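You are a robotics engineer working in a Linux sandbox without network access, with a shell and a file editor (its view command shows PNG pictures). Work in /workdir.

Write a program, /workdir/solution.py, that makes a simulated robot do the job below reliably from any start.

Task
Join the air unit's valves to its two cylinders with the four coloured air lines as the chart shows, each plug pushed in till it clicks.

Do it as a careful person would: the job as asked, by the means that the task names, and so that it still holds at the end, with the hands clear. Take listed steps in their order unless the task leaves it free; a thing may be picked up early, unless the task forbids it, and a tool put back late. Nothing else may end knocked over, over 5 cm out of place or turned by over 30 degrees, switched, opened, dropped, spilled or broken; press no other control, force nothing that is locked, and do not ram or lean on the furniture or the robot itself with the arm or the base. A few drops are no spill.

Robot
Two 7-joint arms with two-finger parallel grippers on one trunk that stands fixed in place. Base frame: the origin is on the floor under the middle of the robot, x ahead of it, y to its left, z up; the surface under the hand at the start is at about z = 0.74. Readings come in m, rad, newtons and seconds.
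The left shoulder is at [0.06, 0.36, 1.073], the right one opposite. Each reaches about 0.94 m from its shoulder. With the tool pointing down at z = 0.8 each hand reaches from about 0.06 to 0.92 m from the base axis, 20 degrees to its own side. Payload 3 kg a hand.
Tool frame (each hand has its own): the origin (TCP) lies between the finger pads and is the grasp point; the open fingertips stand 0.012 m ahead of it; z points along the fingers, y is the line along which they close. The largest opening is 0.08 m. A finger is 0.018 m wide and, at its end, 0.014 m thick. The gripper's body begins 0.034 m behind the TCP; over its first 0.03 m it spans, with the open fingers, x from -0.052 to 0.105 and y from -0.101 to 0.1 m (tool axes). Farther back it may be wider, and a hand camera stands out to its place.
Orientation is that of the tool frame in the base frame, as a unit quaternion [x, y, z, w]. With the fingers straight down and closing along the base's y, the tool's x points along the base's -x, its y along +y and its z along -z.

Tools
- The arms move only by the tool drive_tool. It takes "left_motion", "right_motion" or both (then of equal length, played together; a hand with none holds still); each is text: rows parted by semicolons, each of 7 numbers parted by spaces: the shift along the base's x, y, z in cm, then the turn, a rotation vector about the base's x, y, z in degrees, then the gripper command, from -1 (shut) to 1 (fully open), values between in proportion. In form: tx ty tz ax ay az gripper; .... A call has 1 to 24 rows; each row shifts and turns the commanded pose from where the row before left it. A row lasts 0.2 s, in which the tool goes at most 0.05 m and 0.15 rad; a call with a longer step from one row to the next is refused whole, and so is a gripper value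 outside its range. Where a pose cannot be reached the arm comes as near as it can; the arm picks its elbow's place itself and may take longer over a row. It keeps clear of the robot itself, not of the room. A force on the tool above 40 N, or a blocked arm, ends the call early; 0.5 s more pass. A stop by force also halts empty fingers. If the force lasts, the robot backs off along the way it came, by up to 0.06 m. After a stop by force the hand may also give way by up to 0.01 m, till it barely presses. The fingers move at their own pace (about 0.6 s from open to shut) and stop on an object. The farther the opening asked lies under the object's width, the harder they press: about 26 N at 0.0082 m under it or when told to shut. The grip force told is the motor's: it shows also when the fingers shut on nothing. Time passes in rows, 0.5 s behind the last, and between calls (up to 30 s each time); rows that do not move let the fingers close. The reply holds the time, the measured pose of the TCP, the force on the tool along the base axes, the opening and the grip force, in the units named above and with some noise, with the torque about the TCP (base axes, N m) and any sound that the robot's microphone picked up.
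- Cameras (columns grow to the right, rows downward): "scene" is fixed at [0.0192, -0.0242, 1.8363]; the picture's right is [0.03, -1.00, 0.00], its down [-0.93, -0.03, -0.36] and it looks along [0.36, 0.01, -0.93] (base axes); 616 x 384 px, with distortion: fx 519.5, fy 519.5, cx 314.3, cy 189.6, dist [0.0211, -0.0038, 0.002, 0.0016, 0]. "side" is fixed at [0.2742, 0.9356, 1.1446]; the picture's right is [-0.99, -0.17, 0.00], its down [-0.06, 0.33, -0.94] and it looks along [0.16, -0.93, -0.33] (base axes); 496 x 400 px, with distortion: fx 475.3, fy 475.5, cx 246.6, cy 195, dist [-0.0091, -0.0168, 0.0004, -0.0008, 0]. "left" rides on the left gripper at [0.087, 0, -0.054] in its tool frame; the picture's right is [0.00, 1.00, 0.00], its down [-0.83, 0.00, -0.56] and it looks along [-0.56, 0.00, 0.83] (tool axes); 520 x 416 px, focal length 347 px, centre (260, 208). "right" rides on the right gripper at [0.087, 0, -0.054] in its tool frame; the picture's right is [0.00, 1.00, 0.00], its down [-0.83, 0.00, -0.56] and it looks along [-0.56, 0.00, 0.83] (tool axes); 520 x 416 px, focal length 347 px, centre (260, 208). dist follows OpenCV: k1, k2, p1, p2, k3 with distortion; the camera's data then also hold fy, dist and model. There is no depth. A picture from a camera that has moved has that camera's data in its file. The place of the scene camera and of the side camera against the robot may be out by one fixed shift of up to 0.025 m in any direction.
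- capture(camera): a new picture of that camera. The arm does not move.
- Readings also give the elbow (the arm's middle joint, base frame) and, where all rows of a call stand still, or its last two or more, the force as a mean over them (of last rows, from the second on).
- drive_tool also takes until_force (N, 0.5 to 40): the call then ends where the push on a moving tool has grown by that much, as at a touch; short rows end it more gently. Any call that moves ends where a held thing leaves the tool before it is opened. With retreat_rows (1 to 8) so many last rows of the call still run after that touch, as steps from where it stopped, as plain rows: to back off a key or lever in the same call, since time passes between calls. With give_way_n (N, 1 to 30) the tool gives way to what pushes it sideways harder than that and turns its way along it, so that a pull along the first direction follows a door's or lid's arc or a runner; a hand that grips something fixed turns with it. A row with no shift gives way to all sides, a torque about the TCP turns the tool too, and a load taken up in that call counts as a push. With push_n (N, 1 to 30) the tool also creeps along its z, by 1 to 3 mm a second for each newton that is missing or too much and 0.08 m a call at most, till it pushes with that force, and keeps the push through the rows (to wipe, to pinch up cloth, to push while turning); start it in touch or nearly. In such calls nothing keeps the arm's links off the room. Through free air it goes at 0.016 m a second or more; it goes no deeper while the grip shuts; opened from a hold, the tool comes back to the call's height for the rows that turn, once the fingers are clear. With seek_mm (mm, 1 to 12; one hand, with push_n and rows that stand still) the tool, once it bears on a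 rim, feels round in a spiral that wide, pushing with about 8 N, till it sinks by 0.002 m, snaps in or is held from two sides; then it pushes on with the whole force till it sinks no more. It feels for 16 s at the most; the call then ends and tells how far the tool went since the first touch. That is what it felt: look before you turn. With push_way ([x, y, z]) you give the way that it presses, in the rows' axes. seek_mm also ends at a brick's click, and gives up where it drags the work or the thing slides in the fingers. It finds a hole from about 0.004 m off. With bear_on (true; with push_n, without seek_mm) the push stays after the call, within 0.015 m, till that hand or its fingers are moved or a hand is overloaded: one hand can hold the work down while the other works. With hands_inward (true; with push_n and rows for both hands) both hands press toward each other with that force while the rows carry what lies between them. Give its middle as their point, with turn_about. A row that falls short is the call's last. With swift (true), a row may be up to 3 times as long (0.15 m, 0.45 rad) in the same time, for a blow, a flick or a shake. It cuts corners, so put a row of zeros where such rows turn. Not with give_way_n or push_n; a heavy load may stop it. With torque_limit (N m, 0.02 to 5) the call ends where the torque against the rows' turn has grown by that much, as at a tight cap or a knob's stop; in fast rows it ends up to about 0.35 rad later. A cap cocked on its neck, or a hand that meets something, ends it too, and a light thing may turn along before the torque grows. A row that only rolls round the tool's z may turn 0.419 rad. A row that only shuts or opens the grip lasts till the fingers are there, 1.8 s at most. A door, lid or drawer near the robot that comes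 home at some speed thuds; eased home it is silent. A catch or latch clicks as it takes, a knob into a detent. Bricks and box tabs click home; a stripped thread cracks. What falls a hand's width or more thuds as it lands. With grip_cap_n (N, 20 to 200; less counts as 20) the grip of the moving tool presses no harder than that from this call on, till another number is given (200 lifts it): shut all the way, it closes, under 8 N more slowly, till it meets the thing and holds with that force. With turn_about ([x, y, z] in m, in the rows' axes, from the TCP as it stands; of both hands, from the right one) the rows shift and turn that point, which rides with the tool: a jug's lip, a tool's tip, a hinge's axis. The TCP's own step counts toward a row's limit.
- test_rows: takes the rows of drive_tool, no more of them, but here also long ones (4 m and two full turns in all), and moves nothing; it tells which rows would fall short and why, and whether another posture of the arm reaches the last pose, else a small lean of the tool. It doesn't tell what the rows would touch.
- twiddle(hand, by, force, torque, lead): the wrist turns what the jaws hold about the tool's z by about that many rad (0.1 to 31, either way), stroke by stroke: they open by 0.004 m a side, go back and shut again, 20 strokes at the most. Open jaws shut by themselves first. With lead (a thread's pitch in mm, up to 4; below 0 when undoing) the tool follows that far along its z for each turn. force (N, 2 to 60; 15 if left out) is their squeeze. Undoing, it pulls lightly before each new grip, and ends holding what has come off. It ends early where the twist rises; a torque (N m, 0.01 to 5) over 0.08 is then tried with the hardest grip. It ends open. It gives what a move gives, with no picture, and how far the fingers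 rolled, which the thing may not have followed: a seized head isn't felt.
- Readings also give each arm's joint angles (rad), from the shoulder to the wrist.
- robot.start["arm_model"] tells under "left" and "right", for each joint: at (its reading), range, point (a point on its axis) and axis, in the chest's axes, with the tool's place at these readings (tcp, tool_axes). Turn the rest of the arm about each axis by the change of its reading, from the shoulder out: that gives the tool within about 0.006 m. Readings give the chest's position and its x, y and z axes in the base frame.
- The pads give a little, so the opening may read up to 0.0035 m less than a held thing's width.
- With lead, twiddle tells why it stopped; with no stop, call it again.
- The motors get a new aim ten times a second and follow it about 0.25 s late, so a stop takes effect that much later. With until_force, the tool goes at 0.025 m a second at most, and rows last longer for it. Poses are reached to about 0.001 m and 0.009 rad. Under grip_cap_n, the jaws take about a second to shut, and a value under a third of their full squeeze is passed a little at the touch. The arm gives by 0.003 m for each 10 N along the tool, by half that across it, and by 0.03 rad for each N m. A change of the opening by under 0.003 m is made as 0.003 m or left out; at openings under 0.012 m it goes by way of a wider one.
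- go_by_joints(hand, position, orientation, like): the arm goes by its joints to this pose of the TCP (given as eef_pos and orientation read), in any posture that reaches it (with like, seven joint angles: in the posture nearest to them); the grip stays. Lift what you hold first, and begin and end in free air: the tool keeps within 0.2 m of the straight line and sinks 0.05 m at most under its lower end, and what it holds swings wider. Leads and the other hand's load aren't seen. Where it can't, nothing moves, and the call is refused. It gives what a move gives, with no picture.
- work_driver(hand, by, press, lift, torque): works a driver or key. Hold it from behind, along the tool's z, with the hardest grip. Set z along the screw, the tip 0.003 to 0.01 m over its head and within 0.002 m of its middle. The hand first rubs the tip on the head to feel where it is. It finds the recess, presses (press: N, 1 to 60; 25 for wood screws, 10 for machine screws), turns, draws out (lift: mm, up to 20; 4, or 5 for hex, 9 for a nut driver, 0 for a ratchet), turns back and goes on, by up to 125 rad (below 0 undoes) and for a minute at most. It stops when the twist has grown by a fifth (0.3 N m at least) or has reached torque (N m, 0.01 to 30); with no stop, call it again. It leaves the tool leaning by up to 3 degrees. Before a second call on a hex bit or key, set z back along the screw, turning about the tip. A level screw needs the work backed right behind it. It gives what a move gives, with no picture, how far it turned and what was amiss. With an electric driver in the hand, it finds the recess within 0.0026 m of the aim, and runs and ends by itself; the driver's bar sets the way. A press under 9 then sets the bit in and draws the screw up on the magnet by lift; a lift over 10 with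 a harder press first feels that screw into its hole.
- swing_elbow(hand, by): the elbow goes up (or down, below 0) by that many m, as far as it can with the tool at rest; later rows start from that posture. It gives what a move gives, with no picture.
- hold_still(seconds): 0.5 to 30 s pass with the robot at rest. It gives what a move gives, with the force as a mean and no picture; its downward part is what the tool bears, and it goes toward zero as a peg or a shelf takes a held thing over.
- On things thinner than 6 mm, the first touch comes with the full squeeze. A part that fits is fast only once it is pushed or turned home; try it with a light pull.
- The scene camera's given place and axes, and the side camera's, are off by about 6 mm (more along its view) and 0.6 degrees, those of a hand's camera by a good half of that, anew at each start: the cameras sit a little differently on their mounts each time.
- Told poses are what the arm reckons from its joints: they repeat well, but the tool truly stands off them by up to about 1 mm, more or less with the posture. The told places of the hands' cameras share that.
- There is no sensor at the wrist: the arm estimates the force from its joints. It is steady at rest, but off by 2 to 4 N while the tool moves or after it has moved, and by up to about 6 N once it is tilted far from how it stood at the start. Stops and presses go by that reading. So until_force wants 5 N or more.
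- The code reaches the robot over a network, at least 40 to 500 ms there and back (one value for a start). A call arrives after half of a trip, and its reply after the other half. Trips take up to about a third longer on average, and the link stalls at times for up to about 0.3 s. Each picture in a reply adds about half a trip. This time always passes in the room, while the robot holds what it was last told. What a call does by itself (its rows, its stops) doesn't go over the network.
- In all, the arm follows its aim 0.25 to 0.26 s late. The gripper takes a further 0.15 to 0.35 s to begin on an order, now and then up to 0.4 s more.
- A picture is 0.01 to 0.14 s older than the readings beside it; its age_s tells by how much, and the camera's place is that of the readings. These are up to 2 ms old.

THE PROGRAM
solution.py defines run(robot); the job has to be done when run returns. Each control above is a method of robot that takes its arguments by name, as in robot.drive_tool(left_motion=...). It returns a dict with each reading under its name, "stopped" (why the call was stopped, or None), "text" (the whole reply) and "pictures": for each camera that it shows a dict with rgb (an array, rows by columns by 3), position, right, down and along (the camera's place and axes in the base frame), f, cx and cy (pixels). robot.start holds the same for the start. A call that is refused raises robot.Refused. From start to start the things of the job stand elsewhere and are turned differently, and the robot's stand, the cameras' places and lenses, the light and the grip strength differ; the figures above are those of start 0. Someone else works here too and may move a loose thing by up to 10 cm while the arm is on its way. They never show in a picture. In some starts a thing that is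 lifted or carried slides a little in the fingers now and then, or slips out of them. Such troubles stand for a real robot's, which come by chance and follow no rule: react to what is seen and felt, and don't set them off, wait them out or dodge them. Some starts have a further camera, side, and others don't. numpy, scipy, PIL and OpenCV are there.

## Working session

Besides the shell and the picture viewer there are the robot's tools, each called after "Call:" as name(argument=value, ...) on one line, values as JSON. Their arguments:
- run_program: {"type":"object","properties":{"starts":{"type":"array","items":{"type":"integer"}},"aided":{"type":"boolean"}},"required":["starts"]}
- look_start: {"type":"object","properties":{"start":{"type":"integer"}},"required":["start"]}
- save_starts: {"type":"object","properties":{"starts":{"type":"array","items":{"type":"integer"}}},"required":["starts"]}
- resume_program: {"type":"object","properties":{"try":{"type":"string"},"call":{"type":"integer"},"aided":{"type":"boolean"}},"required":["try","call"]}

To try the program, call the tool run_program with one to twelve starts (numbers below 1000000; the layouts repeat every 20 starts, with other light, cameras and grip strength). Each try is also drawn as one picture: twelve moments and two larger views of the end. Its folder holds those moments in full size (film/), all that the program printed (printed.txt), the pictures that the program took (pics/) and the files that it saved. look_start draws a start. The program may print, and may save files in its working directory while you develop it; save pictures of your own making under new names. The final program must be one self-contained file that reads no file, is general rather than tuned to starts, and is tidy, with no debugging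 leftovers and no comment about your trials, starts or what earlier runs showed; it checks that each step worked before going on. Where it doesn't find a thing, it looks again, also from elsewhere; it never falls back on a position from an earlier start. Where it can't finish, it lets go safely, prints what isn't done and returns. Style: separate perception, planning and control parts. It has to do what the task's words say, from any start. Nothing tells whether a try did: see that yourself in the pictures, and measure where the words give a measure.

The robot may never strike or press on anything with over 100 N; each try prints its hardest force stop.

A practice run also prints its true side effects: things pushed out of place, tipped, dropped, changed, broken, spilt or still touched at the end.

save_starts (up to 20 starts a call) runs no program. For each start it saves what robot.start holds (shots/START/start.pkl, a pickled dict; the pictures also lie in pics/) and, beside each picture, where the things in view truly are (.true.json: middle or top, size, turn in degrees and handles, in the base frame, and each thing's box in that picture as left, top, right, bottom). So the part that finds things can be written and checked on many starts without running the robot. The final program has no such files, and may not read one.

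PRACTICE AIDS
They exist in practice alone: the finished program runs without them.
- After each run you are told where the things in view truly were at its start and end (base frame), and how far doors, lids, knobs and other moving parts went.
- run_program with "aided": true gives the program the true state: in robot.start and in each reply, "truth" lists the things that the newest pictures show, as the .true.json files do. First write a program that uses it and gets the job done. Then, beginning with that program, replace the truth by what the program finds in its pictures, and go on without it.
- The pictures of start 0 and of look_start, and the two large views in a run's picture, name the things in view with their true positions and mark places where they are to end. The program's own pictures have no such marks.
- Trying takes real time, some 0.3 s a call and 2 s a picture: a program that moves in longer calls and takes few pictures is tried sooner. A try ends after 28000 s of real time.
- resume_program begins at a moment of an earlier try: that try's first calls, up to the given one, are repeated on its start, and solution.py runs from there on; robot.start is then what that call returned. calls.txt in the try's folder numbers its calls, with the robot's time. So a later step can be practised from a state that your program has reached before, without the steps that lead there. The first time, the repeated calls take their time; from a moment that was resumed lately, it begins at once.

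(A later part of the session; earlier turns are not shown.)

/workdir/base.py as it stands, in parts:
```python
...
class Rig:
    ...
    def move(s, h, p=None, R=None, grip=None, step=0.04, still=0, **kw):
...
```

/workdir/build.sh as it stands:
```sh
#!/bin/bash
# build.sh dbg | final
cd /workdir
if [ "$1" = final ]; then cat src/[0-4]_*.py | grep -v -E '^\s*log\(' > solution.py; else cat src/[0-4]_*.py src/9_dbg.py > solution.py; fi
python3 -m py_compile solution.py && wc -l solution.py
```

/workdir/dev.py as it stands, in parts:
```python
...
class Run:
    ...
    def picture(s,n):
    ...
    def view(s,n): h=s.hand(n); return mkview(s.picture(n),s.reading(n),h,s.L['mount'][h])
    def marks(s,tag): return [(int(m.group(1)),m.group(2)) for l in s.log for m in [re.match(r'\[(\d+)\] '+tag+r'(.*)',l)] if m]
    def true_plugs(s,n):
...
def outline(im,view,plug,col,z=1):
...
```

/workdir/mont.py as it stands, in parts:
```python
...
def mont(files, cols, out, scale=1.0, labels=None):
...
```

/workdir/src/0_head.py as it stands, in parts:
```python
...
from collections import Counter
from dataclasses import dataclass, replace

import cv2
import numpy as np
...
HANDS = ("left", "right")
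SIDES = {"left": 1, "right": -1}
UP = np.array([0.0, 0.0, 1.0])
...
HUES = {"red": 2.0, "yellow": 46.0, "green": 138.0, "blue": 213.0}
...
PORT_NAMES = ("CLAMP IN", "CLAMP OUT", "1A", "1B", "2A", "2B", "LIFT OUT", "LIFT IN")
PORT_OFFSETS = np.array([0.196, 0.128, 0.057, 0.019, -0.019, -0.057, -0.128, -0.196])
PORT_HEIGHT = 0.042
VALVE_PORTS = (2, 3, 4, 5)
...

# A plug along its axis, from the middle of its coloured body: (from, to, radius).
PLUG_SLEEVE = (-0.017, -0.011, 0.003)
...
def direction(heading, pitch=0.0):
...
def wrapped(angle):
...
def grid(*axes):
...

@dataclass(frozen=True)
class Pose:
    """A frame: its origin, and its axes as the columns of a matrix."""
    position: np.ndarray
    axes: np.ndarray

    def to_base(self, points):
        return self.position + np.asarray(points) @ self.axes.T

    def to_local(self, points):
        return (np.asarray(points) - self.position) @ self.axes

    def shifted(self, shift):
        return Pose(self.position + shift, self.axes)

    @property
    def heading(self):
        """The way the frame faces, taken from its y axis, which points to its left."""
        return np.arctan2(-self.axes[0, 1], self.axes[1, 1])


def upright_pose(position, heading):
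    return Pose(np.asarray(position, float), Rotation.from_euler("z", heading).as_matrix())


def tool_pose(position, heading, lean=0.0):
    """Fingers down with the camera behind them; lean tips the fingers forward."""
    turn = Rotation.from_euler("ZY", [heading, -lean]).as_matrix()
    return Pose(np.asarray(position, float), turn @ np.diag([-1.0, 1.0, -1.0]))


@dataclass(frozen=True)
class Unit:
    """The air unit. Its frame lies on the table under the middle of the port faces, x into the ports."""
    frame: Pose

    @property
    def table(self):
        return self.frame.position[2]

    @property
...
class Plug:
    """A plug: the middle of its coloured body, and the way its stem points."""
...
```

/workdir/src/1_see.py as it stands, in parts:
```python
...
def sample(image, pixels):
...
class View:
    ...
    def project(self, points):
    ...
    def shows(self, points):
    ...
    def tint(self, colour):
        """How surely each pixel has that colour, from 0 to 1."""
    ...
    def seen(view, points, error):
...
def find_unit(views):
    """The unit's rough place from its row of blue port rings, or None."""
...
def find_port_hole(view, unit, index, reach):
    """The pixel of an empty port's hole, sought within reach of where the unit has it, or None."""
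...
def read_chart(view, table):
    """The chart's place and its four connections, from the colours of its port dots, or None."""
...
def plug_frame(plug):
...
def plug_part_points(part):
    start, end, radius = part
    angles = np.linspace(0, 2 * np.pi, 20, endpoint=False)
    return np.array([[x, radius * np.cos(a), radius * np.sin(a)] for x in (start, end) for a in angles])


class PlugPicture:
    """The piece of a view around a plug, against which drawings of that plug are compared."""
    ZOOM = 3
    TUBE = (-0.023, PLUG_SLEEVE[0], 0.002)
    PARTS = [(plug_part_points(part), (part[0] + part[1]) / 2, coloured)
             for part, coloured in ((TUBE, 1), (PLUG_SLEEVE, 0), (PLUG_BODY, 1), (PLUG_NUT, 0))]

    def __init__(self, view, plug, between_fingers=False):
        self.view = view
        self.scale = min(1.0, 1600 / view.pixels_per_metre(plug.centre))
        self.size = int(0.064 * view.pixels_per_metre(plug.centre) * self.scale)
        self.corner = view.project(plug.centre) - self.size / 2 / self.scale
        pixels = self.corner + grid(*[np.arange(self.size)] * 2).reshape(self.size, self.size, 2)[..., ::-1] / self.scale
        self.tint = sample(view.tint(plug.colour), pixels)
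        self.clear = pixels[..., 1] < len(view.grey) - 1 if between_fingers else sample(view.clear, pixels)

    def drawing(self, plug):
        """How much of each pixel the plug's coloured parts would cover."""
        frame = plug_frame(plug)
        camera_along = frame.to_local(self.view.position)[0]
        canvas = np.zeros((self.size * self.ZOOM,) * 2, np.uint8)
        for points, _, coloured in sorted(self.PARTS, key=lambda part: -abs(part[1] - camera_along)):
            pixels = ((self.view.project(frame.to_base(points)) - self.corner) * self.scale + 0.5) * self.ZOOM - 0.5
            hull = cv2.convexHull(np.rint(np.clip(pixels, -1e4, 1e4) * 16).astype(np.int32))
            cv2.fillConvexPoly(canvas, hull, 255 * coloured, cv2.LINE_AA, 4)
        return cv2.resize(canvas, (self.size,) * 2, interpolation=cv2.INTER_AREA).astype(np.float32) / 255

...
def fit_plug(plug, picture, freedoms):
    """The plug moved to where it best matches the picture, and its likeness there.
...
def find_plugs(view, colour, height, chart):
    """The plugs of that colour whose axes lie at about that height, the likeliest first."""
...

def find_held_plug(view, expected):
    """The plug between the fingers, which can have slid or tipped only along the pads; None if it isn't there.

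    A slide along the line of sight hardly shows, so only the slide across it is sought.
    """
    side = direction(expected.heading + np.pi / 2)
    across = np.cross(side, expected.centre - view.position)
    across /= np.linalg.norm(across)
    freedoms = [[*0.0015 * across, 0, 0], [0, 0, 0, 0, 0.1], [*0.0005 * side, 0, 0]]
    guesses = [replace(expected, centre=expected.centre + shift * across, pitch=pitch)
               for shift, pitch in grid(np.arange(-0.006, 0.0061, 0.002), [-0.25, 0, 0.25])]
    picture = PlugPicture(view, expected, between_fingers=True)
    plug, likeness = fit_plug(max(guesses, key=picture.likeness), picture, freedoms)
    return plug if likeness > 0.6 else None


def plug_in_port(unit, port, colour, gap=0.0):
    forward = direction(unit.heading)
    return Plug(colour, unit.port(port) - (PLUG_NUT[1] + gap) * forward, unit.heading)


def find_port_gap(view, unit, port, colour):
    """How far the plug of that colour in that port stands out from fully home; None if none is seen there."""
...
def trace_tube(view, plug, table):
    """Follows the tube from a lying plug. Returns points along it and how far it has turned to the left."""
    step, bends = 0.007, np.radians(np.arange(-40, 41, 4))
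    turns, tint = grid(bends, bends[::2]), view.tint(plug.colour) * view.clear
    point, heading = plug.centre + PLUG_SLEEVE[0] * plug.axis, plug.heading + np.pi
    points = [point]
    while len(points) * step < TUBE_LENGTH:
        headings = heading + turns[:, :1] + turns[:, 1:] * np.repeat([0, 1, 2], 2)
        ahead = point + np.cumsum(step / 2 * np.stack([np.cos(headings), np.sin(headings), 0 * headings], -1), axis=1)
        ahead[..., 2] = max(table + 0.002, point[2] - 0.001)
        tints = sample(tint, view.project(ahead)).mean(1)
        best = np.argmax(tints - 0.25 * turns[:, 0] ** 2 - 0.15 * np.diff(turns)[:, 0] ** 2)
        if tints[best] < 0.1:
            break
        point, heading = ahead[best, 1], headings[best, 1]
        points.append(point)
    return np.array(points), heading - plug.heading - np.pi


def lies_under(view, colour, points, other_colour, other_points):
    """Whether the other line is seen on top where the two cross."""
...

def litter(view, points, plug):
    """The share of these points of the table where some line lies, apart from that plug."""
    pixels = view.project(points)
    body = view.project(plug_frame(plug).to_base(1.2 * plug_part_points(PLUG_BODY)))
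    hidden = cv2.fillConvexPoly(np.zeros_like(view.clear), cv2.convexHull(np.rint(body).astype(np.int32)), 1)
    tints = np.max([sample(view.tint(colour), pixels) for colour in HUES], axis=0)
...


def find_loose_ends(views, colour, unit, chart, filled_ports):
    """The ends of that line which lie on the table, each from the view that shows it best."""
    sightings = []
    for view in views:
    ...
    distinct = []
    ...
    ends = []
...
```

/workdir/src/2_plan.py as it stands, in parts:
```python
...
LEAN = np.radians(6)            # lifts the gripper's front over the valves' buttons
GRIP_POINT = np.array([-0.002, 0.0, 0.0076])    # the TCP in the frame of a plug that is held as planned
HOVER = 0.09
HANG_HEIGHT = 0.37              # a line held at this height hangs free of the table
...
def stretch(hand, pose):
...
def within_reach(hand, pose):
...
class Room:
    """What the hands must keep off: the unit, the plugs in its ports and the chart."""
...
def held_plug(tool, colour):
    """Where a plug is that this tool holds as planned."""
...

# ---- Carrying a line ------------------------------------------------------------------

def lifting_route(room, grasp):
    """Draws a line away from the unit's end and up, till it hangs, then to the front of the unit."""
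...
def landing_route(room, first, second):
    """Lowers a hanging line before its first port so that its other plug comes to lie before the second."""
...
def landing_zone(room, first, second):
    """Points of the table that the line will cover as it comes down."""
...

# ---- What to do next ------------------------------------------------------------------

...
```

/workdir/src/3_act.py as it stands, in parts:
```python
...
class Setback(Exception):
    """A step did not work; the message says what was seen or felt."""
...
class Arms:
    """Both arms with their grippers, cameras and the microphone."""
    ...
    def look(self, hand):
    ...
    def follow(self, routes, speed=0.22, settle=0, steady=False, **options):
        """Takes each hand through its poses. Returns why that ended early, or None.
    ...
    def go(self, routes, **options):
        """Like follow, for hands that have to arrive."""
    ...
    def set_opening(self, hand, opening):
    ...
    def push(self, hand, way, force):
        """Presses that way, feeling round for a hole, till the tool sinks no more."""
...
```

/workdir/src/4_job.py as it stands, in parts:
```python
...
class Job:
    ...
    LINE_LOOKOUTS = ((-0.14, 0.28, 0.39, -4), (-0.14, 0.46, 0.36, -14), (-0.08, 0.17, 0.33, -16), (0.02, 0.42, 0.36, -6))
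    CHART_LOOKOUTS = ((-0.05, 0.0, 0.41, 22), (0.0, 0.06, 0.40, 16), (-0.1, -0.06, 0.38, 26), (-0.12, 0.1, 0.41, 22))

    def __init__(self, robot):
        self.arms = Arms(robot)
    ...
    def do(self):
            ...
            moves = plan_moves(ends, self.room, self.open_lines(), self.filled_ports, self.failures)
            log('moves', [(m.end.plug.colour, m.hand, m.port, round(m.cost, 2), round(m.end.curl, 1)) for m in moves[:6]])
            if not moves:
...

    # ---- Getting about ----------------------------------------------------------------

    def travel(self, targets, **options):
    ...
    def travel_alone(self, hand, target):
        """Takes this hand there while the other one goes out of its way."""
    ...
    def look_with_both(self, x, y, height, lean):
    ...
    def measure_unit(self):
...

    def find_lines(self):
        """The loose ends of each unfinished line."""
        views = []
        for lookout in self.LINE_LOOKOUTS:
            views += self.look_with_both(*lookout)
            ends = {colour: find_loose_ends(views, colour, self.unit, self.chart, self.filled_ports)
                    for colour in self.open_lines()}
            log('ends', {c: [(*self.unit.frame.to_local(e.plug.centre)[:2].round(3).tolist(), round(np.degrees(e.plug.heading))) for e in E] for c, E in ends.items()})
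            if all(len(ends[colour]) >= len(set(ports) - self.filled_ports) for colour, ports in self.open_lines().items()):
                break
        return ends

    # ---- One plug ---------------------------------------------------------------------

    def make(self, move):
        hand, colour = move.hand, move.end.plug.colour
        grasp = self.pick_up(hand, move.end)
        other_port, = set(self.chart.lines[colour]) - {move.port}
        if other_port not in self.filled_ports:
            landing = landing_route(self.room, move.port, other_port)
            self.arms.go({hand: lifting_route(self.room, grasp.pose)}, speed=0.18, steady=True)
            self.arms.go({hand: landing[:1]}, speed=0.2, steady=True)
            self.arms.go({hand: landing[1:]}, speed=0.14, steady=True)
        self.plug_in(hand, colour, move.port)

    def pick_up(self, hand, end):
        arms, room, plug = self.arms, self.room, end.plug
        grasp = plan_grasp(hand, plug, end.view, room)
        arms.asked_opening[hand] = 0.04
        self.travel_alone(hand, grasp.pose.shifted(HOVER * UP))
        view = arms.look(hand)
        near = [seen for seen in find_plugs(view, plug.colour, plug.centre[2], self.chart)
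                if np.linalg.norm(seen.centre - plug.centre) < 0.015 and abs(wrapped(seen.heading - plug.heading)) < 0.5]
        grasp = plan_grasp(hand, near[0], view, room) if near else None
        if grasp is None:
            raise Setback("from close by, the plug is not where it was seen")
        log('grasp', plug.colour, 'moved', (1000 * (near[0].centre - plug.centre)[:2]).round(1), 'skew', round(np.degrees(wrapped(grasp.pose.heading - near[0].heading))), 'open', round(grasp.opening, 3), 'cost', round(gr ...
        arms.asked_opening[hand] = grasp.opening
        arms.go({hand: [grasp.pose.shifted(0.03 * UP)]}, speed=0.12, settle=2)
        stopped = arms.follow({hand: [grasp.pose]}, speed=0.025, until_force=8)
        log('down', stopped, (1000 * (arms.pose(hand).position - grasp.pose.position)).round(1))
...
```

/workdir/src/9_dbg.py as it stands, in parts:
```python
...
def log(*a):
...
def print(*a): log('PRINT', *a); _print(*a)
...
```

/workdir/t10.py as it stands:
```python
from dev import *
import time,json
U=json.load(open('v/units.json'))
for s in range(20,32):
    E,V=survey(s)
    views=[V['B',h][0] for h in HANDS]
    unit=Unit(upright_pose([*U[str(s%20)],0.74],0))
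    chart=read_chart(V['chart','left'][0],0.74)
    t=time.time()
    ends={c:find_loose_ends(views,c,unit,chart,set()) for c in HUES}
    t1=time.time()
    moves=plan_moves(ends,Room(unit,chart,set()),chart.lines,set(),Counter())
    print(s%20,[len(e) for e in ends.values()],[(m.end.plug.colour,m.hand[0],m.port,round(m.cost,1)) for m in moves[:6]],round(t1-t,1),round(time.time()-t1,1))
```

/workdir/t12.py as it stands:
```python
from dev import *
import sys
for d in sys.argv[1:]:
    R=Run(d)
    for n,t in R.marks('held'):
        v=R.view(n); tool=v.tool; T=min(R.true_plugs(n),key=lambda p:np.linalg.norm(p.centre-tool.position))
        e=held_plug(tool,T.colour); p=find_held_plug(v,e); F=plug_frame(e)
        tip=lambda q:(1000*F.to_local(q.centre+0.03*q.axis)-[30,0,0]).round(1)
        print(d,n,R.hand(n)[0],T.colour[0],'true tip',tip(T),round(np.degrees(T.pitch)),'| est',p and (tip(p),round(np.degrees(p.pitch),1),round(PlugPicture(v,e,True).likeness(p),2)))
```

```bash
cd /workdir && cat > t13.py <<'E'
from dev import *
from mont import mont
ims=[]
for d,n in (('010_start0',23),('010_start0',74),('010_start0',108),('010_start23',87),('010_start23',161),('010_start23',207)):
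    R=Run(d); v=R.view(n); T=min(R.true_plugs(n),key=lambda p:np.linalg.norm(p.centre-v.tool.position))
    e=held_plug(v.tool,T.colour); p=find_held_plug(v,e)
    im=cv2.resize(np.clip(R.picture(n)['rgb'][...,::-1]*1.6,0,255).astype(np.uint8),None,fx=3,fy=3,interpolation=cv2.INTER_CUBIC)
    t=cv2.resize((np.dstack([v.tint(T.colour)]*3)*255).astype(np.uint8),None,fx=3,fy=3)
    outline(t,v,p,(0,0,255),3); outline(im,v,p,(255,255,255),3)
    ims.append(np.vstack([im[3*270:3*400,3*215:3*305],t[3*270:3*400,3*215:3*305]]))
mont(ims,6,'v/a.png',1.0)
E
python3 t13.py
```

```text
(no output)
```

View /workdir/v/a.png

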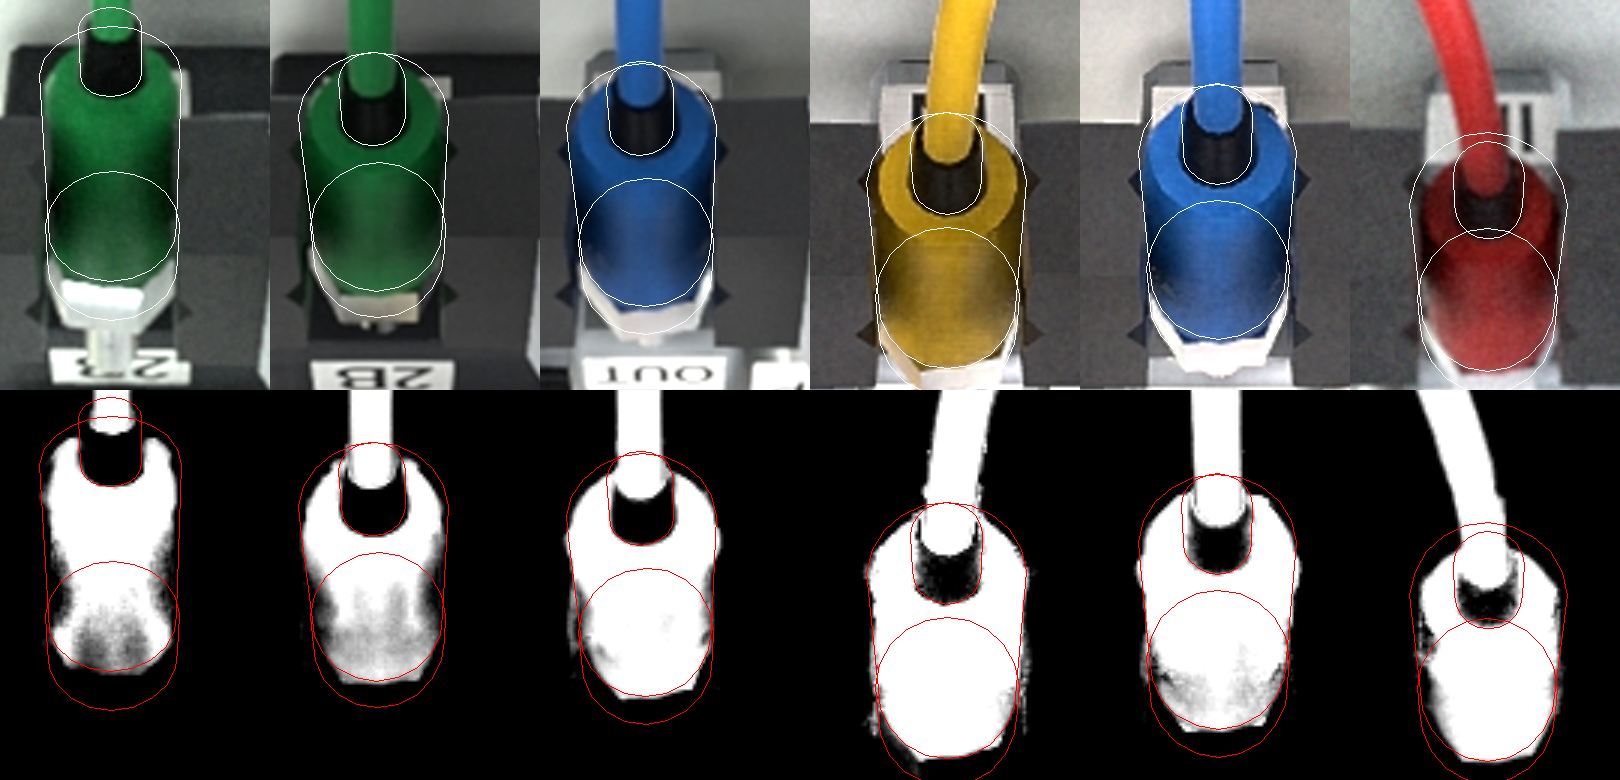

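```bash
cd /workdir && cat > t14.py <<'E'
from dev import *
import sys
H=[];G=[];S=[]
for d in sys.argv[1:]:
    R=Run(d)
    for n,t in R.marks('held'):
        v=R.view(n); tool=v.tool; T=min(R.true_plugs(n),key=lambda p:np.linalg.norm(p.centre-tool.position))
        e=held_plug(tool,T.colour); p=find_held_plug(v,e); F=plug_frame(e)
        tip=lambda q:(1000*F.to_local(q.centre+0.03*q.axis))
        if p is None: print('none',d,n); continue
        H.append([*(tip(p)-tip(T)),np.degrees(p.pitch-T.pitch),PlugPicture(v,e,True).likeness(p)])
        if abs(T.pitch)>0.12 or abs(tip(T)[0]-30)>3.5: print(d,n,'true',tip(T).round(1),round(np.degrees(T.pitch)),'est',tip(p).round(1),round(np.degrees(p.pitch)))
    for n,t in R.marks('grasp'):
        v=R.view(n); c=t.split()[0]
        T=min((p for p in R.true_plugs(n) if p.colour==c),key=lambda p:np.linalg.norm((p.centre-v.tool.position)[:2]))
        p=min(find_plugs(v,c,R.unit.table+0.007,R.chart),key=lambda p:np.linalg.norm(p.centre-T.centre))
        G.append([*(1000*plug_frame(T).to_local(p.centre)),np.degrees(wrapped(p.heading-T.heading)),PlugPicture(v,p).likeness(p)])
np.set_printoptions(precision=2,suppress=True)
for A in (H,G): A=np.array(A); print(len(A),'mean',A.mean(0),'sd',A.std(0),'min',A.min(0),'max',A.max(0))
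E
python3 t14.py 010_start0 010_start23
python3 - <<'E'
h=open('src/0_head.py').read()
a=h.index('# A plug along its axis'); b=h.index('TUBE_LENGTH')
h=h[:a]+'''# A plug's parts as (place along its axis, radius), counted from the middle of its coloured body.
PLUG_RADIUS, PLUG_TAIL, PLUG_SHOULDER = 0.007, -0.017, 0.017
PLUG_SLEEVE = ((PLUG_TAIL, 0.0025), (-0.011, 0.0033))
PLUG_BODY = ((-0.011, 0.006), (-0.009, PLUG_RADIUS), (0.011, PLUG_RADIUS))
PLUG_NUT = ((0.011, 0.0073), (PLUG_SHOULDER, 0.0073))
TUBE_RADIUS = 0.002
'''+h[b:]
open('src/0_head.py','w').write(h)
s=open('src/1_see.py').read()
s=s.replace('''    start, end, radius = part
    angles = np.linspace(0, 2 * np.pi, 20, endpoint=False)
    return np.array([[x, radius * np.cos(a), radius * np.sin(a)] for x in (start, end) for a in angles])
''','''    angles = np.linspace(0, 2 * np.pi, 20, endpoint=False)
    return np.array([[x, radius * np.cos(a), radius * np.sin(a)] for x, radius in part for a in angles])
''')
s=s.replace('''    TUBE = (-0.023, PLUG_SLEEVE[0], 0.002)
    PARTS = [(plug_part_points(part), (part[0] + part[1]) / 2, coloured)
''','''    TUBE = ((-0.023, TUBE_RADIUS), (PLUG_TAIL, TUBE_RADIUS))
    PARTS = [(plug_part_points(part), (part[0][0] + part[-1][0]) / 2, coloured)
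''')
s=s.replace('''        self.tint = sample(view.tint(plug.colour), pixels)
        self.clear = pixels[..., 1] < len(view.grey) - 1 if between_fingers else sample(view.clear, pixels)
''','''        self.tint, self.clear = sample(view.tint(plug.colour), pixels), sample(view.clear, pixels)
        if between_fingers:
            self.tint, self.clear = np.minimum(2.5 * self.tint, 1), pixels[..., 1] < len(view.grey) - 1
''')
s=s.replace('PLUG_NUT[1]','PLUG_SHOULDER').replace('PLUG_SLEEVE[0]','PLUG_TAIL')
a=s.index('def find_held_plug'); b=s.index('def plug_in_port')
s=s[:a]+'''def find_held_plug(view, expected):
    """The plug between the fingers, as it has slid or tipped along the pads; None if it isn't there.

    From behind, a slide forward looks like a slide upward; it is taken as the former.
    """
    forward, side = direction(expected.heading), direction(expected.heading + np.pi / 2)
    freedoms = [[*0.002 * forward, 0, 0], [0, 0, 0, 0, 0.1], [*0.0005 * side, 0, 0]]
    guesses = [replace(expected, centre=expected.centre + shift * forward, pitch=pitch)
               for shift, pitch in grid(np.arange(-0.012, 0.0121, 0.003), [-0.25, 0, 0.25])]
    picture = PlugPicture(view, expected, between_fingers=True)
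    plug, likeness = fit_plug(max(guesses, key=picture.likeness), picture, freedoms)
    return plug if likeness > 0.6 else None


'''+s[b:]
open('src/1_see.py','w').write(s)
E
python3 t14.py 010_start0 010_start23
```

```text
010_start0 23 true [30.2 -0.2  5.4] 16 est [27.4  0.3  1.7] 10
010_start0 395 true [26.3  0.3 -1.9] -5 est [29.6  0.2 -3.6] -6
010_start23 207 true [37.8 -0.1 -0.2] -2 est [31.7 -0.2  0.7] -5
39 mean [ 0.31  0.1  -1.35 -1.42  0.8 ] sd [1.76 0.83 0.8  1.05 0.05] min [-6.09 -1.   -3.71 -5.67  0.68] max [3.33 2.34 0.89 0.93 0.85]
32 mean [ 0.52  0.2  -0.88 -0.06  0.87] sd [1.23 0.85 0.62 0.74 0.02] min [-2.51 -1.28 -3.07 -1.1   0.83] max [ 2.67  2.12 -0.34  3.    0.9 ]
010_start0 23 true [30.2 -0.2  5.4] 16 est [21.7  0.4  3.3] 6
010_start0 395 true [26.3  0.3 -1.9] -5 est [28.8  0.2 -2.2] -4
010_start23 207 true [37.8 -0.1 -0.2] -2 est [39.2 -0.1 -1.1] -2
39 mean [ 1.08  0.05 -0.83  0.22  0.84] sd [2.64 0.84 0.7  2.42 0.02] min [-8.5  -1.17 -2.06 -9.66  0.76] max [5.27 2.25 0.63 5.09 0.88]
32 mean [ 0.4   0.2  -0.88 -0.03  0.89] sd [1.21 0.87 0.63 0.75 0.02] min [-2.71 -1.28 -3.13 -1.13  0.85] max [ 2.43  2.25 -0.34  3.05  0.92]
```

```bash
cd /workdir && cat > t15.py <<'E'
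from dev import *
np.set_printoptions(precision=2,suppress=True,linewidth=200)
for d,n in (('010_start0',23),('010_start0',74),('010_start23',87)):
    R=Run(d); v=R.view(n); T=min(R.true_plugs(n),key=lambda p:np.linalg.norm(p.centre-v.tool.position))
    e=held_plug(v.tool,T.colour); P=PlugPicture(v,e,True); print(d,n,'true',(1000*plug_frame(e).to_local(T.centre)).round(1),round(np.degrees(T.pitch)),P.likeness(T))
    for dz in (-3,-1.5,0,1.5):
        best=max(((P.likeness(replace(e,centre=e.centre+[dx/1000,0,dz/1000],pitch=np.radians(p))),dx,p) for dx in range(-10,11) for p in range(-10,25,2)))
        print('  dz',dz,best)
E
python3 t15.py
```

```text
010_start0 23 true [ 1.4 -1.2 -2.9] 16 0.5679032
  dz -3 (np.float32(0.8010157), -3, 12)
  dz -1.5 (np.float32(0.7699347), -5, 10)
  dz 0 (np.float32(0.7430394), -8, 8)
  dz 1.5 (np.float32(0.70596397), -10, 6)
010_start0 74 true [-1.1  0.4  0.2] -1 0.77109724
  dz -3 (np.float32(0.80918324), 5, 2)
  dz -1.5 (np.float32(0.8187891), 2, 0)
  dz 0 (np.float32(0.8192682), 0, -2)
  dz 1.5 (np.float32(0.8016182), -3, -4)
010_start23 87 true [0.6 0.1 2.7] 0 0.79266256
  dz -3 (np.float32(0.72777396), 10, 10)
  dz -1.5 (np.float32(0.76502985), 9, 6)
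  dz 0 (np.float32(0.78616613), 6, 4)
  dz 1.5 (np.float32(0.7977676), 3, 2)
```

```bash
cd /workdir && python3 - <<'E'
s=open('src/1_see.py').read()
a=s.index('def find_held_plug'); b=s.index('def plug_in_port')
s=s[:a]+'''def find_held_plug(view, expected):
    """The plug between the fingers, as it has slid or tipped along the pads; None if it isn't there.

    A slide along the line of sight hardly shows, so only the slide across it is sought.
    """
    side = direction(expected.heading + np.pi / 2)
    across = np.cross(side, expected.centre - view.position)
    across /= np.linalg.norm(across)
    freedoms = [[*0.0015 * across, 0, 0], [0, 0, 0, 0, 0.1], [*0.0005 * side, 0, 0]]
    guesses = [replace(expected, centre=expected.centre + shift * across, pitch=pitch)
               for shift, pitch in grid(np.arange(-0.006, 0.0061, 0.002), [-0.25, 0, 0.25])]
    picture = PlugPicture(view, expected, between_fingers=True)
    plug, likeness = fit_plug(max(guesses, key=picture.likeness), picture, freedoms)
    return plug if likeness > 0.6 else None


'''+s[b:]
open('src/1_see.py','w').write(s)
E
python3 t14.py 010_start0 010_start23; python3 t12.py 010_start0 010_start23 | awk 'NR==1||NR==2||NR==20||NR==23||NR>35'
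```

```text
010_start0 23 true [30.2 -0.2  5.4] 16 est [27.3  0.3  2.5] 12
010_start0 395 true [26.3  0.3 -1.9] -5 est [29.7  0.1 -2.5] -4
010_start23 207 true [37.8 -0.1 -0.2] -2 est [31.8 -0.1  0.6] -5
39 mean [ 0.33  0.05 -0.75 -0.31  0.84] sd [1.73 0.82 0.84 1.72 0.02] min [-6.01 -1.08 -2.92 -4.37  0.77] max [3.34 2.24 0.87 5.03 0.87]
32 mean [ 0.4   0.2  -0.88 -0.03  0.89] sd [1.21 0.87 0.63 0.75 0.02] min [-2.71 -1.28 -3.13 -1.13  0.85] max [ 2.43  2.25 -0.34  3.05  0.92]
010_start0 23 r g true tip [ 0.2 -0.2  5.4] 16 | est (array([-2.7,  0.3,  2.5]), np.float64(11.6), np.float32(0.82))
010_start0 40 r b true tip [1.  0.3 2.2] 3 | est (array([-0.5, -0.1,  0.2]), np.float64(1.9), np.float32(0.86))
010_start0 344 r b true tip [-2.2 -2.2 -0.7] -5 | est (array([-0.1,  0. , -2.1]), np.float64(-4.0), np.float32(0.82))
010_start0 395 r r true tip [-3.7  0.3 -1.9] -5 | est (array([-0.3,  0.1, -2.5]), np.float64(-3.7), np.float32(0.83))
010_start23 189 l r true tip [-0.7 -1.1  2. ] 0 | est (array([ 0.4, -0.3,  2. ]), np.float64(2.3), np.float32(0.83))
010_start23 207 l r true tip [ 7.8 -0.1 -0.2] -2 | est (array([ 1.8, -0.1,  0.6]), np.float64(-5.4), np.float32(0.77))
010_start23 221 r r true tip [-1.1  0.1  1.3] -1 | est (array([ 0.5, -0.4,  1.1]), np.float64(0.4), np.float32(0.84))
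010_start23 228 r r true tip [-0.8 -0.1  0.9] -1 | est (array([ 0.1, -0.3,  0.3]), np.float64(0.2), np.float32(0.83))
```

```bash
cd /workdir && for m in 1.0 1.4; do sed -i -E "s/np.minimum\([0-9.]+ \* self.tint, 1\)/np.minimum($m * self.tint, 1)/" src/1_see.py; echo $m; python3 t14.py 010_start0 010_start23 | head -4; done
```

```text
1.0
010_start0 23 true [30.2 -0.2  5.4] 16 est [27.3  0.3  2. ] 11
010_start0 395 true [26.3  0.3 -1.9] -5 est [29.6  0.2 -3.3] -5
010_start23 207 true [37.8 -0.1 -0.2] -2 est [31.7 -0.3  0.7] -5
39 mean [ 0.27  0.08 -1.33 -1.23  0.82] sd [1.74 0.83 0.76 1.11 0.05] min [-6.06 -0.96 -3.39 -4.99  0.71] max [3.29 2.33 0.92 2.18 0.87]
1.4
010_start0 23 true [30.2 -0.2  5.4] 16 est [27.4  0.3  2. ] 11
010_start0 395 true [26.3  0.3 -1.9] -5 est [29.6  0.2 -2.8] -4
010_start23 207 true [37.8 -0.1 -0.2] -2 est [31.7 -0.2  0.7] -5
39 mean [ 0.3   0.07 -1.08 -0.86  0.84] sd [1.73 0.83 0.83 1.48 0.03] min [-6.05 -1.04 -3.37 -5.1   0.76] max [3.33 2.28 0.89 3.89 0.87]
```

```bash
cd /workdir && python3 - <<'E'
s=open('src/1_see.py').read()
a=s.index("        self.tint, self.clear = sample(view.tint(plug.colour), pixels)"); b=s.index("    def drawing(self, plug)")
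s=s[:a]+'''        self.tint = sample(view.tint(plug.colour), pixels)
        self.clear = pixels[..., 1] < len(view.grey) - 1 if between_fingers else sample(view.clear, pixels)

'''+s[b:]
s=s.replace("return plug if likeness > 0.6 else None","return plug if likeness > 0.5 else None")
open('src/1_see.py','w').write(s)

p=open('src/2_plan.py').read()
p=p.replace('''GRIP_POINT = np.array([-0.002, 0.0, 0.0076])    # the TCP in the frame of a plug that is held as planned
''','''STEEP_LEAN = np.radians(17)     # for a plug that lies close under the ports
''')
a=p.index('@dataclass(frozen=True)\nclass Grasp'); b=p.index('# ---- Carrying a line')
p=p[:a]+'''@dataclass(frozen=True)
class Grasp:
    """A pose of the tool at a lying plug. grip is the TCP in the plug's frame."""
    pose: Pose
    lean: float
    grip: np.ndarray
    opening: float
    cost: float


def plan_grasp(hand, plug, view, room, backward=False):
    """The best way to take a lying plug, or None.

    The fingers may come down askew, as the plug turns into line when they shut.
    """
    grasps = []
    for skew, lean in grid(np.radians([0, -12, 12, -24, 24, -36, 36]), [LEAN, STEEP_LEAN]):
        fingertips = 0.012 * np.cos(lean) + 0.009 * np.sin(lean)
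        grip = np.array([0.012 * skew ** 2 - 0.002, 0.0, fingertips + 0.0017 - PLUG_RADIUS])
        pose = tool_pose(plug_frame(plug).to_base(grip), plug.heading + skew + backward * np.pi, lean)
        if not within_reach(hand, pose):
            continue
        for play in (0.012, 0.007):
            opening = play + 2 * (PLUG_RADIUS / np.cos(skew) + 0.009 * abs(np.tan(skew)))
            clearance = room.clearance(pose, opening)
            if clearance < 0.001:
                continue
            swept = grid(np.linspace(-0.01, 0.01, 9), np.linspace(0.006, opening / 2 + 0.015, 10), [0.012])
            swept = pose.to_base(np.vstack([swept, swept * [1, -1, 1]]))
            cost = (abs(skew) + 4 * (lean - LEAN) + 30 * (0.012 - play) + 200 * max(0.0, 0.007 - clearance)
                    + 12 * litter(view, swept, plug))
            grasps.append(Grasp(pose, lean, grip, opening, cost))
    return min(grasps, key=lambda grasp: grasp.cost, default=None)


def held_plug(tool, grasp, colour):
    """Where the plug is if the tool still holds it as it was grasped."""
    return Plug(colour, upright_pose(tool.position, tool.heading).to_base(-grasp.grip), tool.heading)


def seating_pose(room, port, tool, grasp, plug):
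    """The tool's pose with the held plug home in that port; None if the plug has slid or tipped too far."""
    grip = plug_frame(plug).to_local(tool.position)
    pose = tool_pose(plug_frame(plug_in_port(room.unit, port, plug.colour)).to_base(grip), room.unit.heading,
                     grasp.lean - np.clip(plug.pitch, -np.radians(8), grasp.lean - np.radians(3)))
    firm = np.linalg.norm(grip - grasp.grip) < 0.0045 and -np.radians(11) < plug.pitch < np.radians(6)
    return pose if firm and room.clearance(pose, 2 * PLUG_RADIUS) > 0.001 else None


'''+p[b:]
a=p.index('# ---- What to do next')
p=p[:a]+'''def free_spot(room, hand, views, near_y):
    """A bare place of the table before the unit, in the unit's frame, where a plug can be laid down."""
    def cost(spot):
        patch = room.unit.frame.to_base(spot + grid(np.linspace(-0.04, 0.04, 21), np.linspace(-0.04, 0.04, 21), [0.0]))
        return (40 * max(litter(view, patch) for view in views) + 6 * abs(spot[1] - near_y) + 10 * abs(spot[0] + 0.14)
                + 10 * (not within_reach(hand, room.spot(*spot))))

    return min(grid([-0.11, -0.14, -0.17], near_y + np.arange(-0.09, 0.091, 0.03), [0.0]), key=cost)


# ---- What to do next ------------------------------------------------------------------

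@dataclass(frozen=True)
class Move:
    """Take this end with this hand to this port, or with no port to a free spot."""
    end: LooseEnd
    hand: str
    backward: bool
    port: object
    cost: float

    @property
    def key(self):
        return self.end.plug.colour, self.hand, self.backward, self.port


def plan_moves(ends, room, lines, filled_ports, tries):
    """All ways to get on with the open lines, the best first. ends holds each colour's loose ends."""
    moves = []
    for colour, ports in lines.items():
        others = [end for other in ends if other != colour for end in ends[other]]
        buried = any(lies_under(own.view, colour, own.tube, other.plug.colour, other.tube)
                     for own in ends[colour] for other in others)
        for end, hand, backward in product(ends[colour], HANDS, (False, True)):
            grasp = plan_grasp(hand, end.plug, end.view, room, backward)
            if grasp is None:
                continue
            options = {None: (9, [])}
            for port, other_port in (ports, ports[::-1]):
                if backward or port in filled_ports:
                    continue
                options[port] = (0, [room.spot(-0.02, PORT_OFFSETS[port], PORT_HEIGHT)])
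                if other_port not in filled_ports:
                    options[port] = (3 + landing_cost(end, others, room, port, other_port, filled_ports),
                                     options[port][1] + landing_route(room, port, other_port))
            for port, (cost, poses) in options.items():
                if all(within_reach(hand, pose) for pose in poses):
                    cost += grasp.cost + 2.5 * buried + 2 * max(stretch(hand, pose) for pose in [grasp.pose, *poses])
                    moves.append(Move(end, hand, backward, port, cost))
    return sorted(moves, key=lambda move: move.cost + 0.6 * tries[move.key] ** 2)


def landing_cost(end, others, room, first, second, filled_ports):
    """Counts against a line curling the wrong way, other lines in the way, and a long line laid before a short one.

    A line that itself lies before the unit is better taken early.
    """
    wrong_curl = (1 - end.curl * np.sign(PORT_OFFSETS[second] - PORT_OFFSETS[first])) / 2
    zone = landing_zone(room, first, second)[:, None, :2]
    in_the_way = any(np.linalg.norm(zone - other.tube[:, :2], axis=2).min() < 0.025 for other in others)
    covers = any(port not in filled_ports for port in range(min(first, second) + 1, max(first, second)))
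    x, y, _ = room.unit.frame.to_local(end.plug.centre)
    before_unit = x < 0 and abs(y) < 0.24
    return 4 * wrong_curl + 3 * in_the_way + 2.5 * covers + 0.6 * (first not in VALVE_PORTS) - 1.2 * before_unit


'''
open('src/2_plan.py','w').write(p)
h=open('src/0_head.py').read()
h=h.replace("from dataclasses import dataclass, replace\n","from dataclasses import dataclass, replace\nfrom itertools import product\n")
open('src/0_head.py','w').write(h)
s=open('src/1_see.py').read()
a=s.index('def litter'); b=s.index('def find_loose_ends')
s=s[:a]+'''def litter(view, points, plug=None):
    """The share of these points of the table where some line lies, apart from that plug."""
    counted = view.clear.copy()
    if plug:
        body = view.project(plug_frame(plug).to_base(1.2 * plug_part_points(PLUG_BODY)))
        cv2.fillConvexPoly(counted, cv2.convexHull(np.rint(body).astype(np.int32)), 0)
    pixels = view.project(points)
    return float(np.mean(np.max([sample(view.tint(colour), pixels) for colour in HUES], axis=0) * sample(counted, pixels)))


'''+s[b:]
open('src/1_see.py','w').write(s)

j=open('src/4_job.py').read()
a=j.index('    def __init__(self, robot)'); b=j.index('    # ---- Getting about')
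j=j[:a]+'''    PORT_LOOKOUT = (-0.01, 0.15, 0.19, 0)

    def __init__(self, robot):
        self.arms = Arms(robot)
        self.unit = self.chart = None
        self.views = []
        self.filled_ports, self.ajar_ports = set(), set()
        self.tries = Counter()

    @property
    def room(self):
        return Room(self.unit, self.chart, self.filled_ports)

    def open_lines(self):
        return {colour: ports for colour, ports in self.chart.lines.items() if not self.filled_ports >= set(ports)}

    def colour_at(self, port):
        return next(colour for colour, ports in self.chart.lines.items() if port in ports)

    def do(self):
        self.find_unit()
        self.measure_unit()
        self.read_chart()
        for _ in range(self.MOST_ROUNDS):
            try:
                if self.ajar_ports:
                    self.press_again(self.ajar_ports.pop())
                elif self.open_lines():
                    self.make(self.choose_move())
                else:
                    self.inspect(self.look_with_both(*self.PORT_LOOKOUT))
                    if not self.ajar_ports and not self.open_lines():
                        break
            except Setback as setback:
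                print(f"Setback: {setback}")
                self.let_go()
                self.inspect(self.look_with_both(*self.PORT_LOOKOUT))
        self.travel({hand: self.room.spot(-0.14, 0.4 * SIDES[hand], HANG_HEIGHT) for hand in HANDS})

    def choose_move(self):
        moves = plan_moves(self.find_lines(), self.room, self.open_lines(), self.filled_ports, self.tries)
        log('moves', [(*m.key, round(float(m.cost), 1), round(m.end.curl, 1)) for m in moves[:4]])
        if not moves:
            raise Setback("no loose plug can be taken")
        self.tries[moves[0].key] += 1
        return moves[0]

'''+j[b:]
j=j.replace("(-0.12, 0.1, 0.41, 22))\n\n    PORT_LOOKOUT","(-0.12, 0.1, 0.41, 22))\n    PORT_LOOKOUT")
a=j.index('    def find_lines(self)')
j=j[:a]+'''    def find_lines(self):
        """The loose ends of each unfinished line."""
        self.views = []
        for lookout in self.LINE_LOOKOUTS:
            self.views += self.look_with_both(*lookout)
            ends = {colour: find_loose_ends(self.views, colour, self.unit, self.chart, self.filled_ports)
                    for colour in self.open_lines()}
            log('ends', {c: [(*self.unit.frame.to_local(e.plug.centre)[:2].round(3).tolist(), round(np.degrees(e.plug.heading))) for e in E] for c, E in ends.items()})
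            if all(len(ends[colour]) >= len(set(ports) - self.filled_ports) for colour, ports in self.open_lines().items()):
                break
        return ends

    def inspect(self, views):
        """Notes the ports whose plugs these views show to be out again, or not quite home."""
        for port in sorted(self.filled_ports):
            gaps = [find_port_gap(view, self.unit, port, self.colour_at(port)) for view in views]
            gaps = [gap for gap in gaps if gap is not None]
            log('gap', port, np.round(np.array(gaps) * 1000, 1)) if any(v.shows([self.unit.port(port)])[0] for v in views) else 0
            if gaps and min(gaps) > 0.003 and self.tries["press", port] < 2:
                self.ajar_ports.add(port)
            elif not gaps and any(find_port_hole(view, self.unit, port, 0.002) is not None for view in views):
                print(f"The plug has come out of {PORT_NAMES[port]}")
                self.filled_ports.remove(port)
                self.ajar_ports.discard(port)

    # ---- Handling one plug ------------------------------------------------------------

    def make(self, move):
        hand, colour = move.hand, move.end.plug.colour
        grasp = self.pick_up(move)
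        if move.port is None:
            self.lay_down(hand, colour)
            return
        other_port, = set(self.chart.lines[colour]) - {move.port}
        if other_port not in self.filled_ports:
            landing = landing_route(self.room, move.port, other_port)
            self.arms.go({hand: lifting_route(self.room, grasp.pose)}, speed=0.18, steady=True)
            self.arms.go({hand: landing[:1]}, speed=0.2, steady=True)
            self.arms.go({hand: landing[1:]}, speed=0.14, steady=True)
        self.plug_in(hand, grasp, move.port)

    def pick_up(self, move):
        arms, hand, plug = self.arms, move.hand, move.end.plug
        grasp = plan_grasp(hand, plug, move.end.view, self.room, move.backward)
        arms.asked_opening[hand] = 0.04
        self.travel_alone(hand, tool_pose(grasp.pose.position + HOVER * UP, grasp.pose.heading, LEAN))
        view = arms.look(hand)
        near = [seen for seen in find_plugs(view, plug.colour, plug.centre[2], self.chart)
                if np.linalg.norm(seen.centre - plug.centre) < 0.015 and abs(wrapped(seen.heading - plug.heading)) < 0.5]
        grasp = plan_grasp(hand, near[0], view, self.room, move.backward) if near else None
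        if grasp is None:
            raise Setback(f"from close by, the {plug.colour} plug is not where it can be taken")
        log('grasp', plug.colour, 'moved', (1000 * (near[0].centre - plug.centre)[:2]).round(1), 'skew', round(np.degrees(wrapped(grasp.pose.heading - near[0].heading))), 'lean', round(np.degrees(grasp.lean)), 'open', round(grasp.opening, 3), 'cost', round(grasp.cost, 2), 'clear', round(self.room.clearance(grasp.pose, grasp.opening), 4))
        self.take(hand, grasp.pose, grasp.opening, plug.colour)
        return grasp

    def take(self, hand, pose, opening, colour):
        arms = self.arms
        arms.asked_opening[hand] = opening
        arms.go({hand: [pose.shifted(0.025 * UP)]}, speed=0.12, settle=2)
        stopped = arms.follow({hand: [pose]}, speed=0.025, until_force=8)
        if arms.pose(hand).position[2] > pose.position[2] + 0.003:
            raise Setback(f"the hand met something on its way down to the {colour} plug")
        arms.set_opening(hand, 0.0)
        log('down', bool(stopped), (1000 * (arms.pose(hand).position - pose.position)).round(1), 'opening', arms.opening(hand))
        self.held[hand] = colour
        self.check_grip(hand)

    def check_grip(self, hand):
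        if not 0.01 < self.arms.opening(hand) < 0.015:
            raise Setback(f"the fingers are {self.arms.opening(hand):.4f} m apart, which is not a plug's width")

    def plug_in(self, hand, grasp, port):
        arms, forward, colour = self.arms, direction(self.unit.heading), self.colour_at(port)
        for _ in range(2):
            self.travel({hand: self.room.spot(-0.055, PORT_OFFSETS[port], 0.075, lean=grasp.lean)}, speed=0.12, settle=1)
            self.check_grip(hand)
            plug = find_held_plug(arms.look(hand), held_plug(arms.pose(hand), grasp, colour))
            log('held', plug and ((1000 * (plug_frame(plug).to_local(arms.pose(hand).position) - grasp.grip)).round(1), round(float(np.degrees(plug.pitch)), 1)))
            seat = plug and seating_pose(self.room, port, arms.pose(hand), grasp, plug)
            if seat is None:
                raise Setback(f"the {colour} plug has slid between the fingers")
            arms.go({hand: [seat.shifted(-0.032 * forward), seat.shifted(-0.025 * forward)]}, speed=0.06, settle=2)
            if self.press(hand, seat):
                self.leave_in_port(hand, port)
                return
            arms.go({hand: [arms.pose(hand).shifted(-0.025 * forward)]}, speed=0.03)
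        raise Setback(f"the {colour} plug did not click into {PORT_NAMES[port]}")

    def press(self, hand, seat):
        """Brings the held plug to a touch and pushes it on. Tells whether it clicked."""
        arms, forward, clicks = self.arms, direction(self.unit.heading), self.arms.clicks
        stopped = arms.follow({hand: [seat]}, speed=0.012, until_force=7)
        log('touch', (1000 * (arms.pose(hand).position - seat.position)).round(1), arms.clicks - clicks, bool(stopped))
        for force in (22, 30):
            if arms.clicks == clicks:
                self.check_grip(hand)
                arms.push(hand, forward, force)
                log('pushed', force, (1000 * (arms.pose(hand).position - seat.position)).round(1), arms.clicks - clicks)
        return arms.clicks > clicks

    def leave_in_port(self, hand, port):
        self.filled_ports.add(port)
        self.release(hand)
        self.travel({hand: self.room.spot(-0.01, PORT_OFFSETS[port], 0.15, lean=0.0)}, settle=1)
        self.inspect([self.arms.look(hand)])

    def press_again(self, port):
        """Takes hold of a plug that stands out of its port and pushes it home."""
        self.tries["press", port] += 1
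        seat = self.room.spot(-PLUG_SHOULDER - 0.006, PORT_OFFSETS[port], PORT_HEIGHT + 0.005)
        hand = min(HANDS, key=lambda hand: stretch(hand, seat))
        self.arms.asked_opening[hand] = 0.024
        self.travel_alone(hand, seat.shifted(0.05 * UP))
        self.take(hand, seat, 0.024, self.colour_at(port))
        self.arms.push(hand, direction(self.unit.heading), 30)
        self.leave_in_port(hand, port)

    def lay_down(self, hand, colour):
        arms, room = self.arms, self.room
        tool = arms.pose(hand)
        y = np.clip(self.unit.frame.to_local(tool.position)[1], -0.2, 0.2)
        for port in self.filled_ports.intersection(self.chart.lines[colour]):
            y = np.clip(y, PORT_OFFSETS[port] - 0.13, PORT_OFFSETS[port] + 0.13)
        x, y, _ = free_spot(room, hand, self.views, y)
        spot = room.spot(x, y, PLUG_RADIUS + 0.008, tool.heading - self.unit.heading)
        self.travel({hand: spot.shifted(0.02 * UP)}, speed=0.12)
        arms.follow({hand: [spot]}, speed=0.025, until_force=8)
        self.release(hand)

    def release(self, hand):
        self.held.pop(hand, None)
        self.arms.set_opening(hand, 0.024)
        self.arms.go({hand: [self.arms.pose(hand).shifted(0.04 * UP)]}, speed=0.08)

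    def let_go(self):
        """Frees the hands: a plug that is off the table is laid down, unless it is in a port."""
        for hand, colour in list(self.held.items()):
            x, y, z = self.unit.frame.to_local(self.arms.pose(hand).position)
            port = int(np.argmin(np.abs(PORT_OFFSETS - y)))
            if self.arms.opening(hand) < 0.009 or z < 0.025:
                self.release(hand)
            elif x > -0.028 and z < 0.06 and port in self.chart.lines[colour]:
                self.leave_in_port(hand, port)
            else:
                self.lay_down(hand, colour)


def run(robot):
    job = Job(robot)
    try:
        job.do()
    except Setback as setback:
        print(f"Not done: {setback}")
'''
j=j.replace("        self.views = []\n        self.filled_ports","        self.views = []\n        self.held = {}\n        self.filled_ports")
open('src/4_job.py','w').write(j)
E
./build.sh dbg && sed -i "s/(m.end.plug.colour,m.hand\[0\],m.port,round(m.cost,1))/(m.end.plug.colour,m.hand[0],m.port,round(float(m.cost),1))/; s/moves\[:6\]/moves[:4]/" t10.py && python3 t10.py | head -5
cat > rep.py <<'E'
"""rep.py RUN: short report per start."""
import sys,glob,re,json,pickle,numpy as np
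for d in sorted(glob.glob('runs/%03d_*'%int(sys.argv[1])),key=lambda d:int(d.split('start')[1])):
    L=open(d+'/log.txt').read().splitlines(); s=int(d.split('start')[1])
    c=lambda k:sum(k in l for l in L)
    gaps=[float(x) for l in L if '] gap' in l for x in re.findall(r'-?\d+\.\d*',l)]
    print(f"== {s} (layout {s%20}) grasps {c('] grasp')} snaps {c('heard: snap')} push30 {c('pushed 30')} surveys {c('] ends')}/{c('] moves')} gaps {min(gaps,default=0)}..{max(gaps,default=0)} unseen {sum(l.endswith('[]') and '] gap' in l for l in L)}")
    for l in L:
        if 'PRINT' in l or 'STOP' in l or ('heard' in l and 'snap' not in l): print('   ',l[:170])
E
```

```text
1243 solution.py
0 [2, 2, 2, 2] [('green', 'r', 5, 3.9), ('blue', 'r', 2, 4.1), ('green', 'r', 6, 4.5), ('blue', 'r', 1, 5.2)] 0.7 0.3
1 [2, 2, 2, 2] [('green', 'r', 5, 4.0), ('blue', 'r', 2, 4.3), ('green', 'r', 6, 4.5), ('blue', 'r', 1, 5.3)] 0.4 0.5
2 [2, 2, 2, 2] [('blue', 'r', 2, 2.8), ('blue', 'l', 2, 3.3), ('blue', 'r', 1, 3.4), ('blue', 'l', 1, 3.8)] 0.5 0.5
3 [2, 2, 2, 2] [('green', 'r', 5, 4.2), ('green', 'r', 6, 4.7), ('blue', 'r', 1, 5.0), ('yellow', 'l', 4, 5.6)] 0.5 0.5
4 [2, 2, 2, 2] [('green', 'r', 5, 4.2), ('blue', 'r', 2, 4.6), ('green', 'r', 6, 4.7), ('blue', 'r', 1, 5.5)] 0.5 0.4
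```

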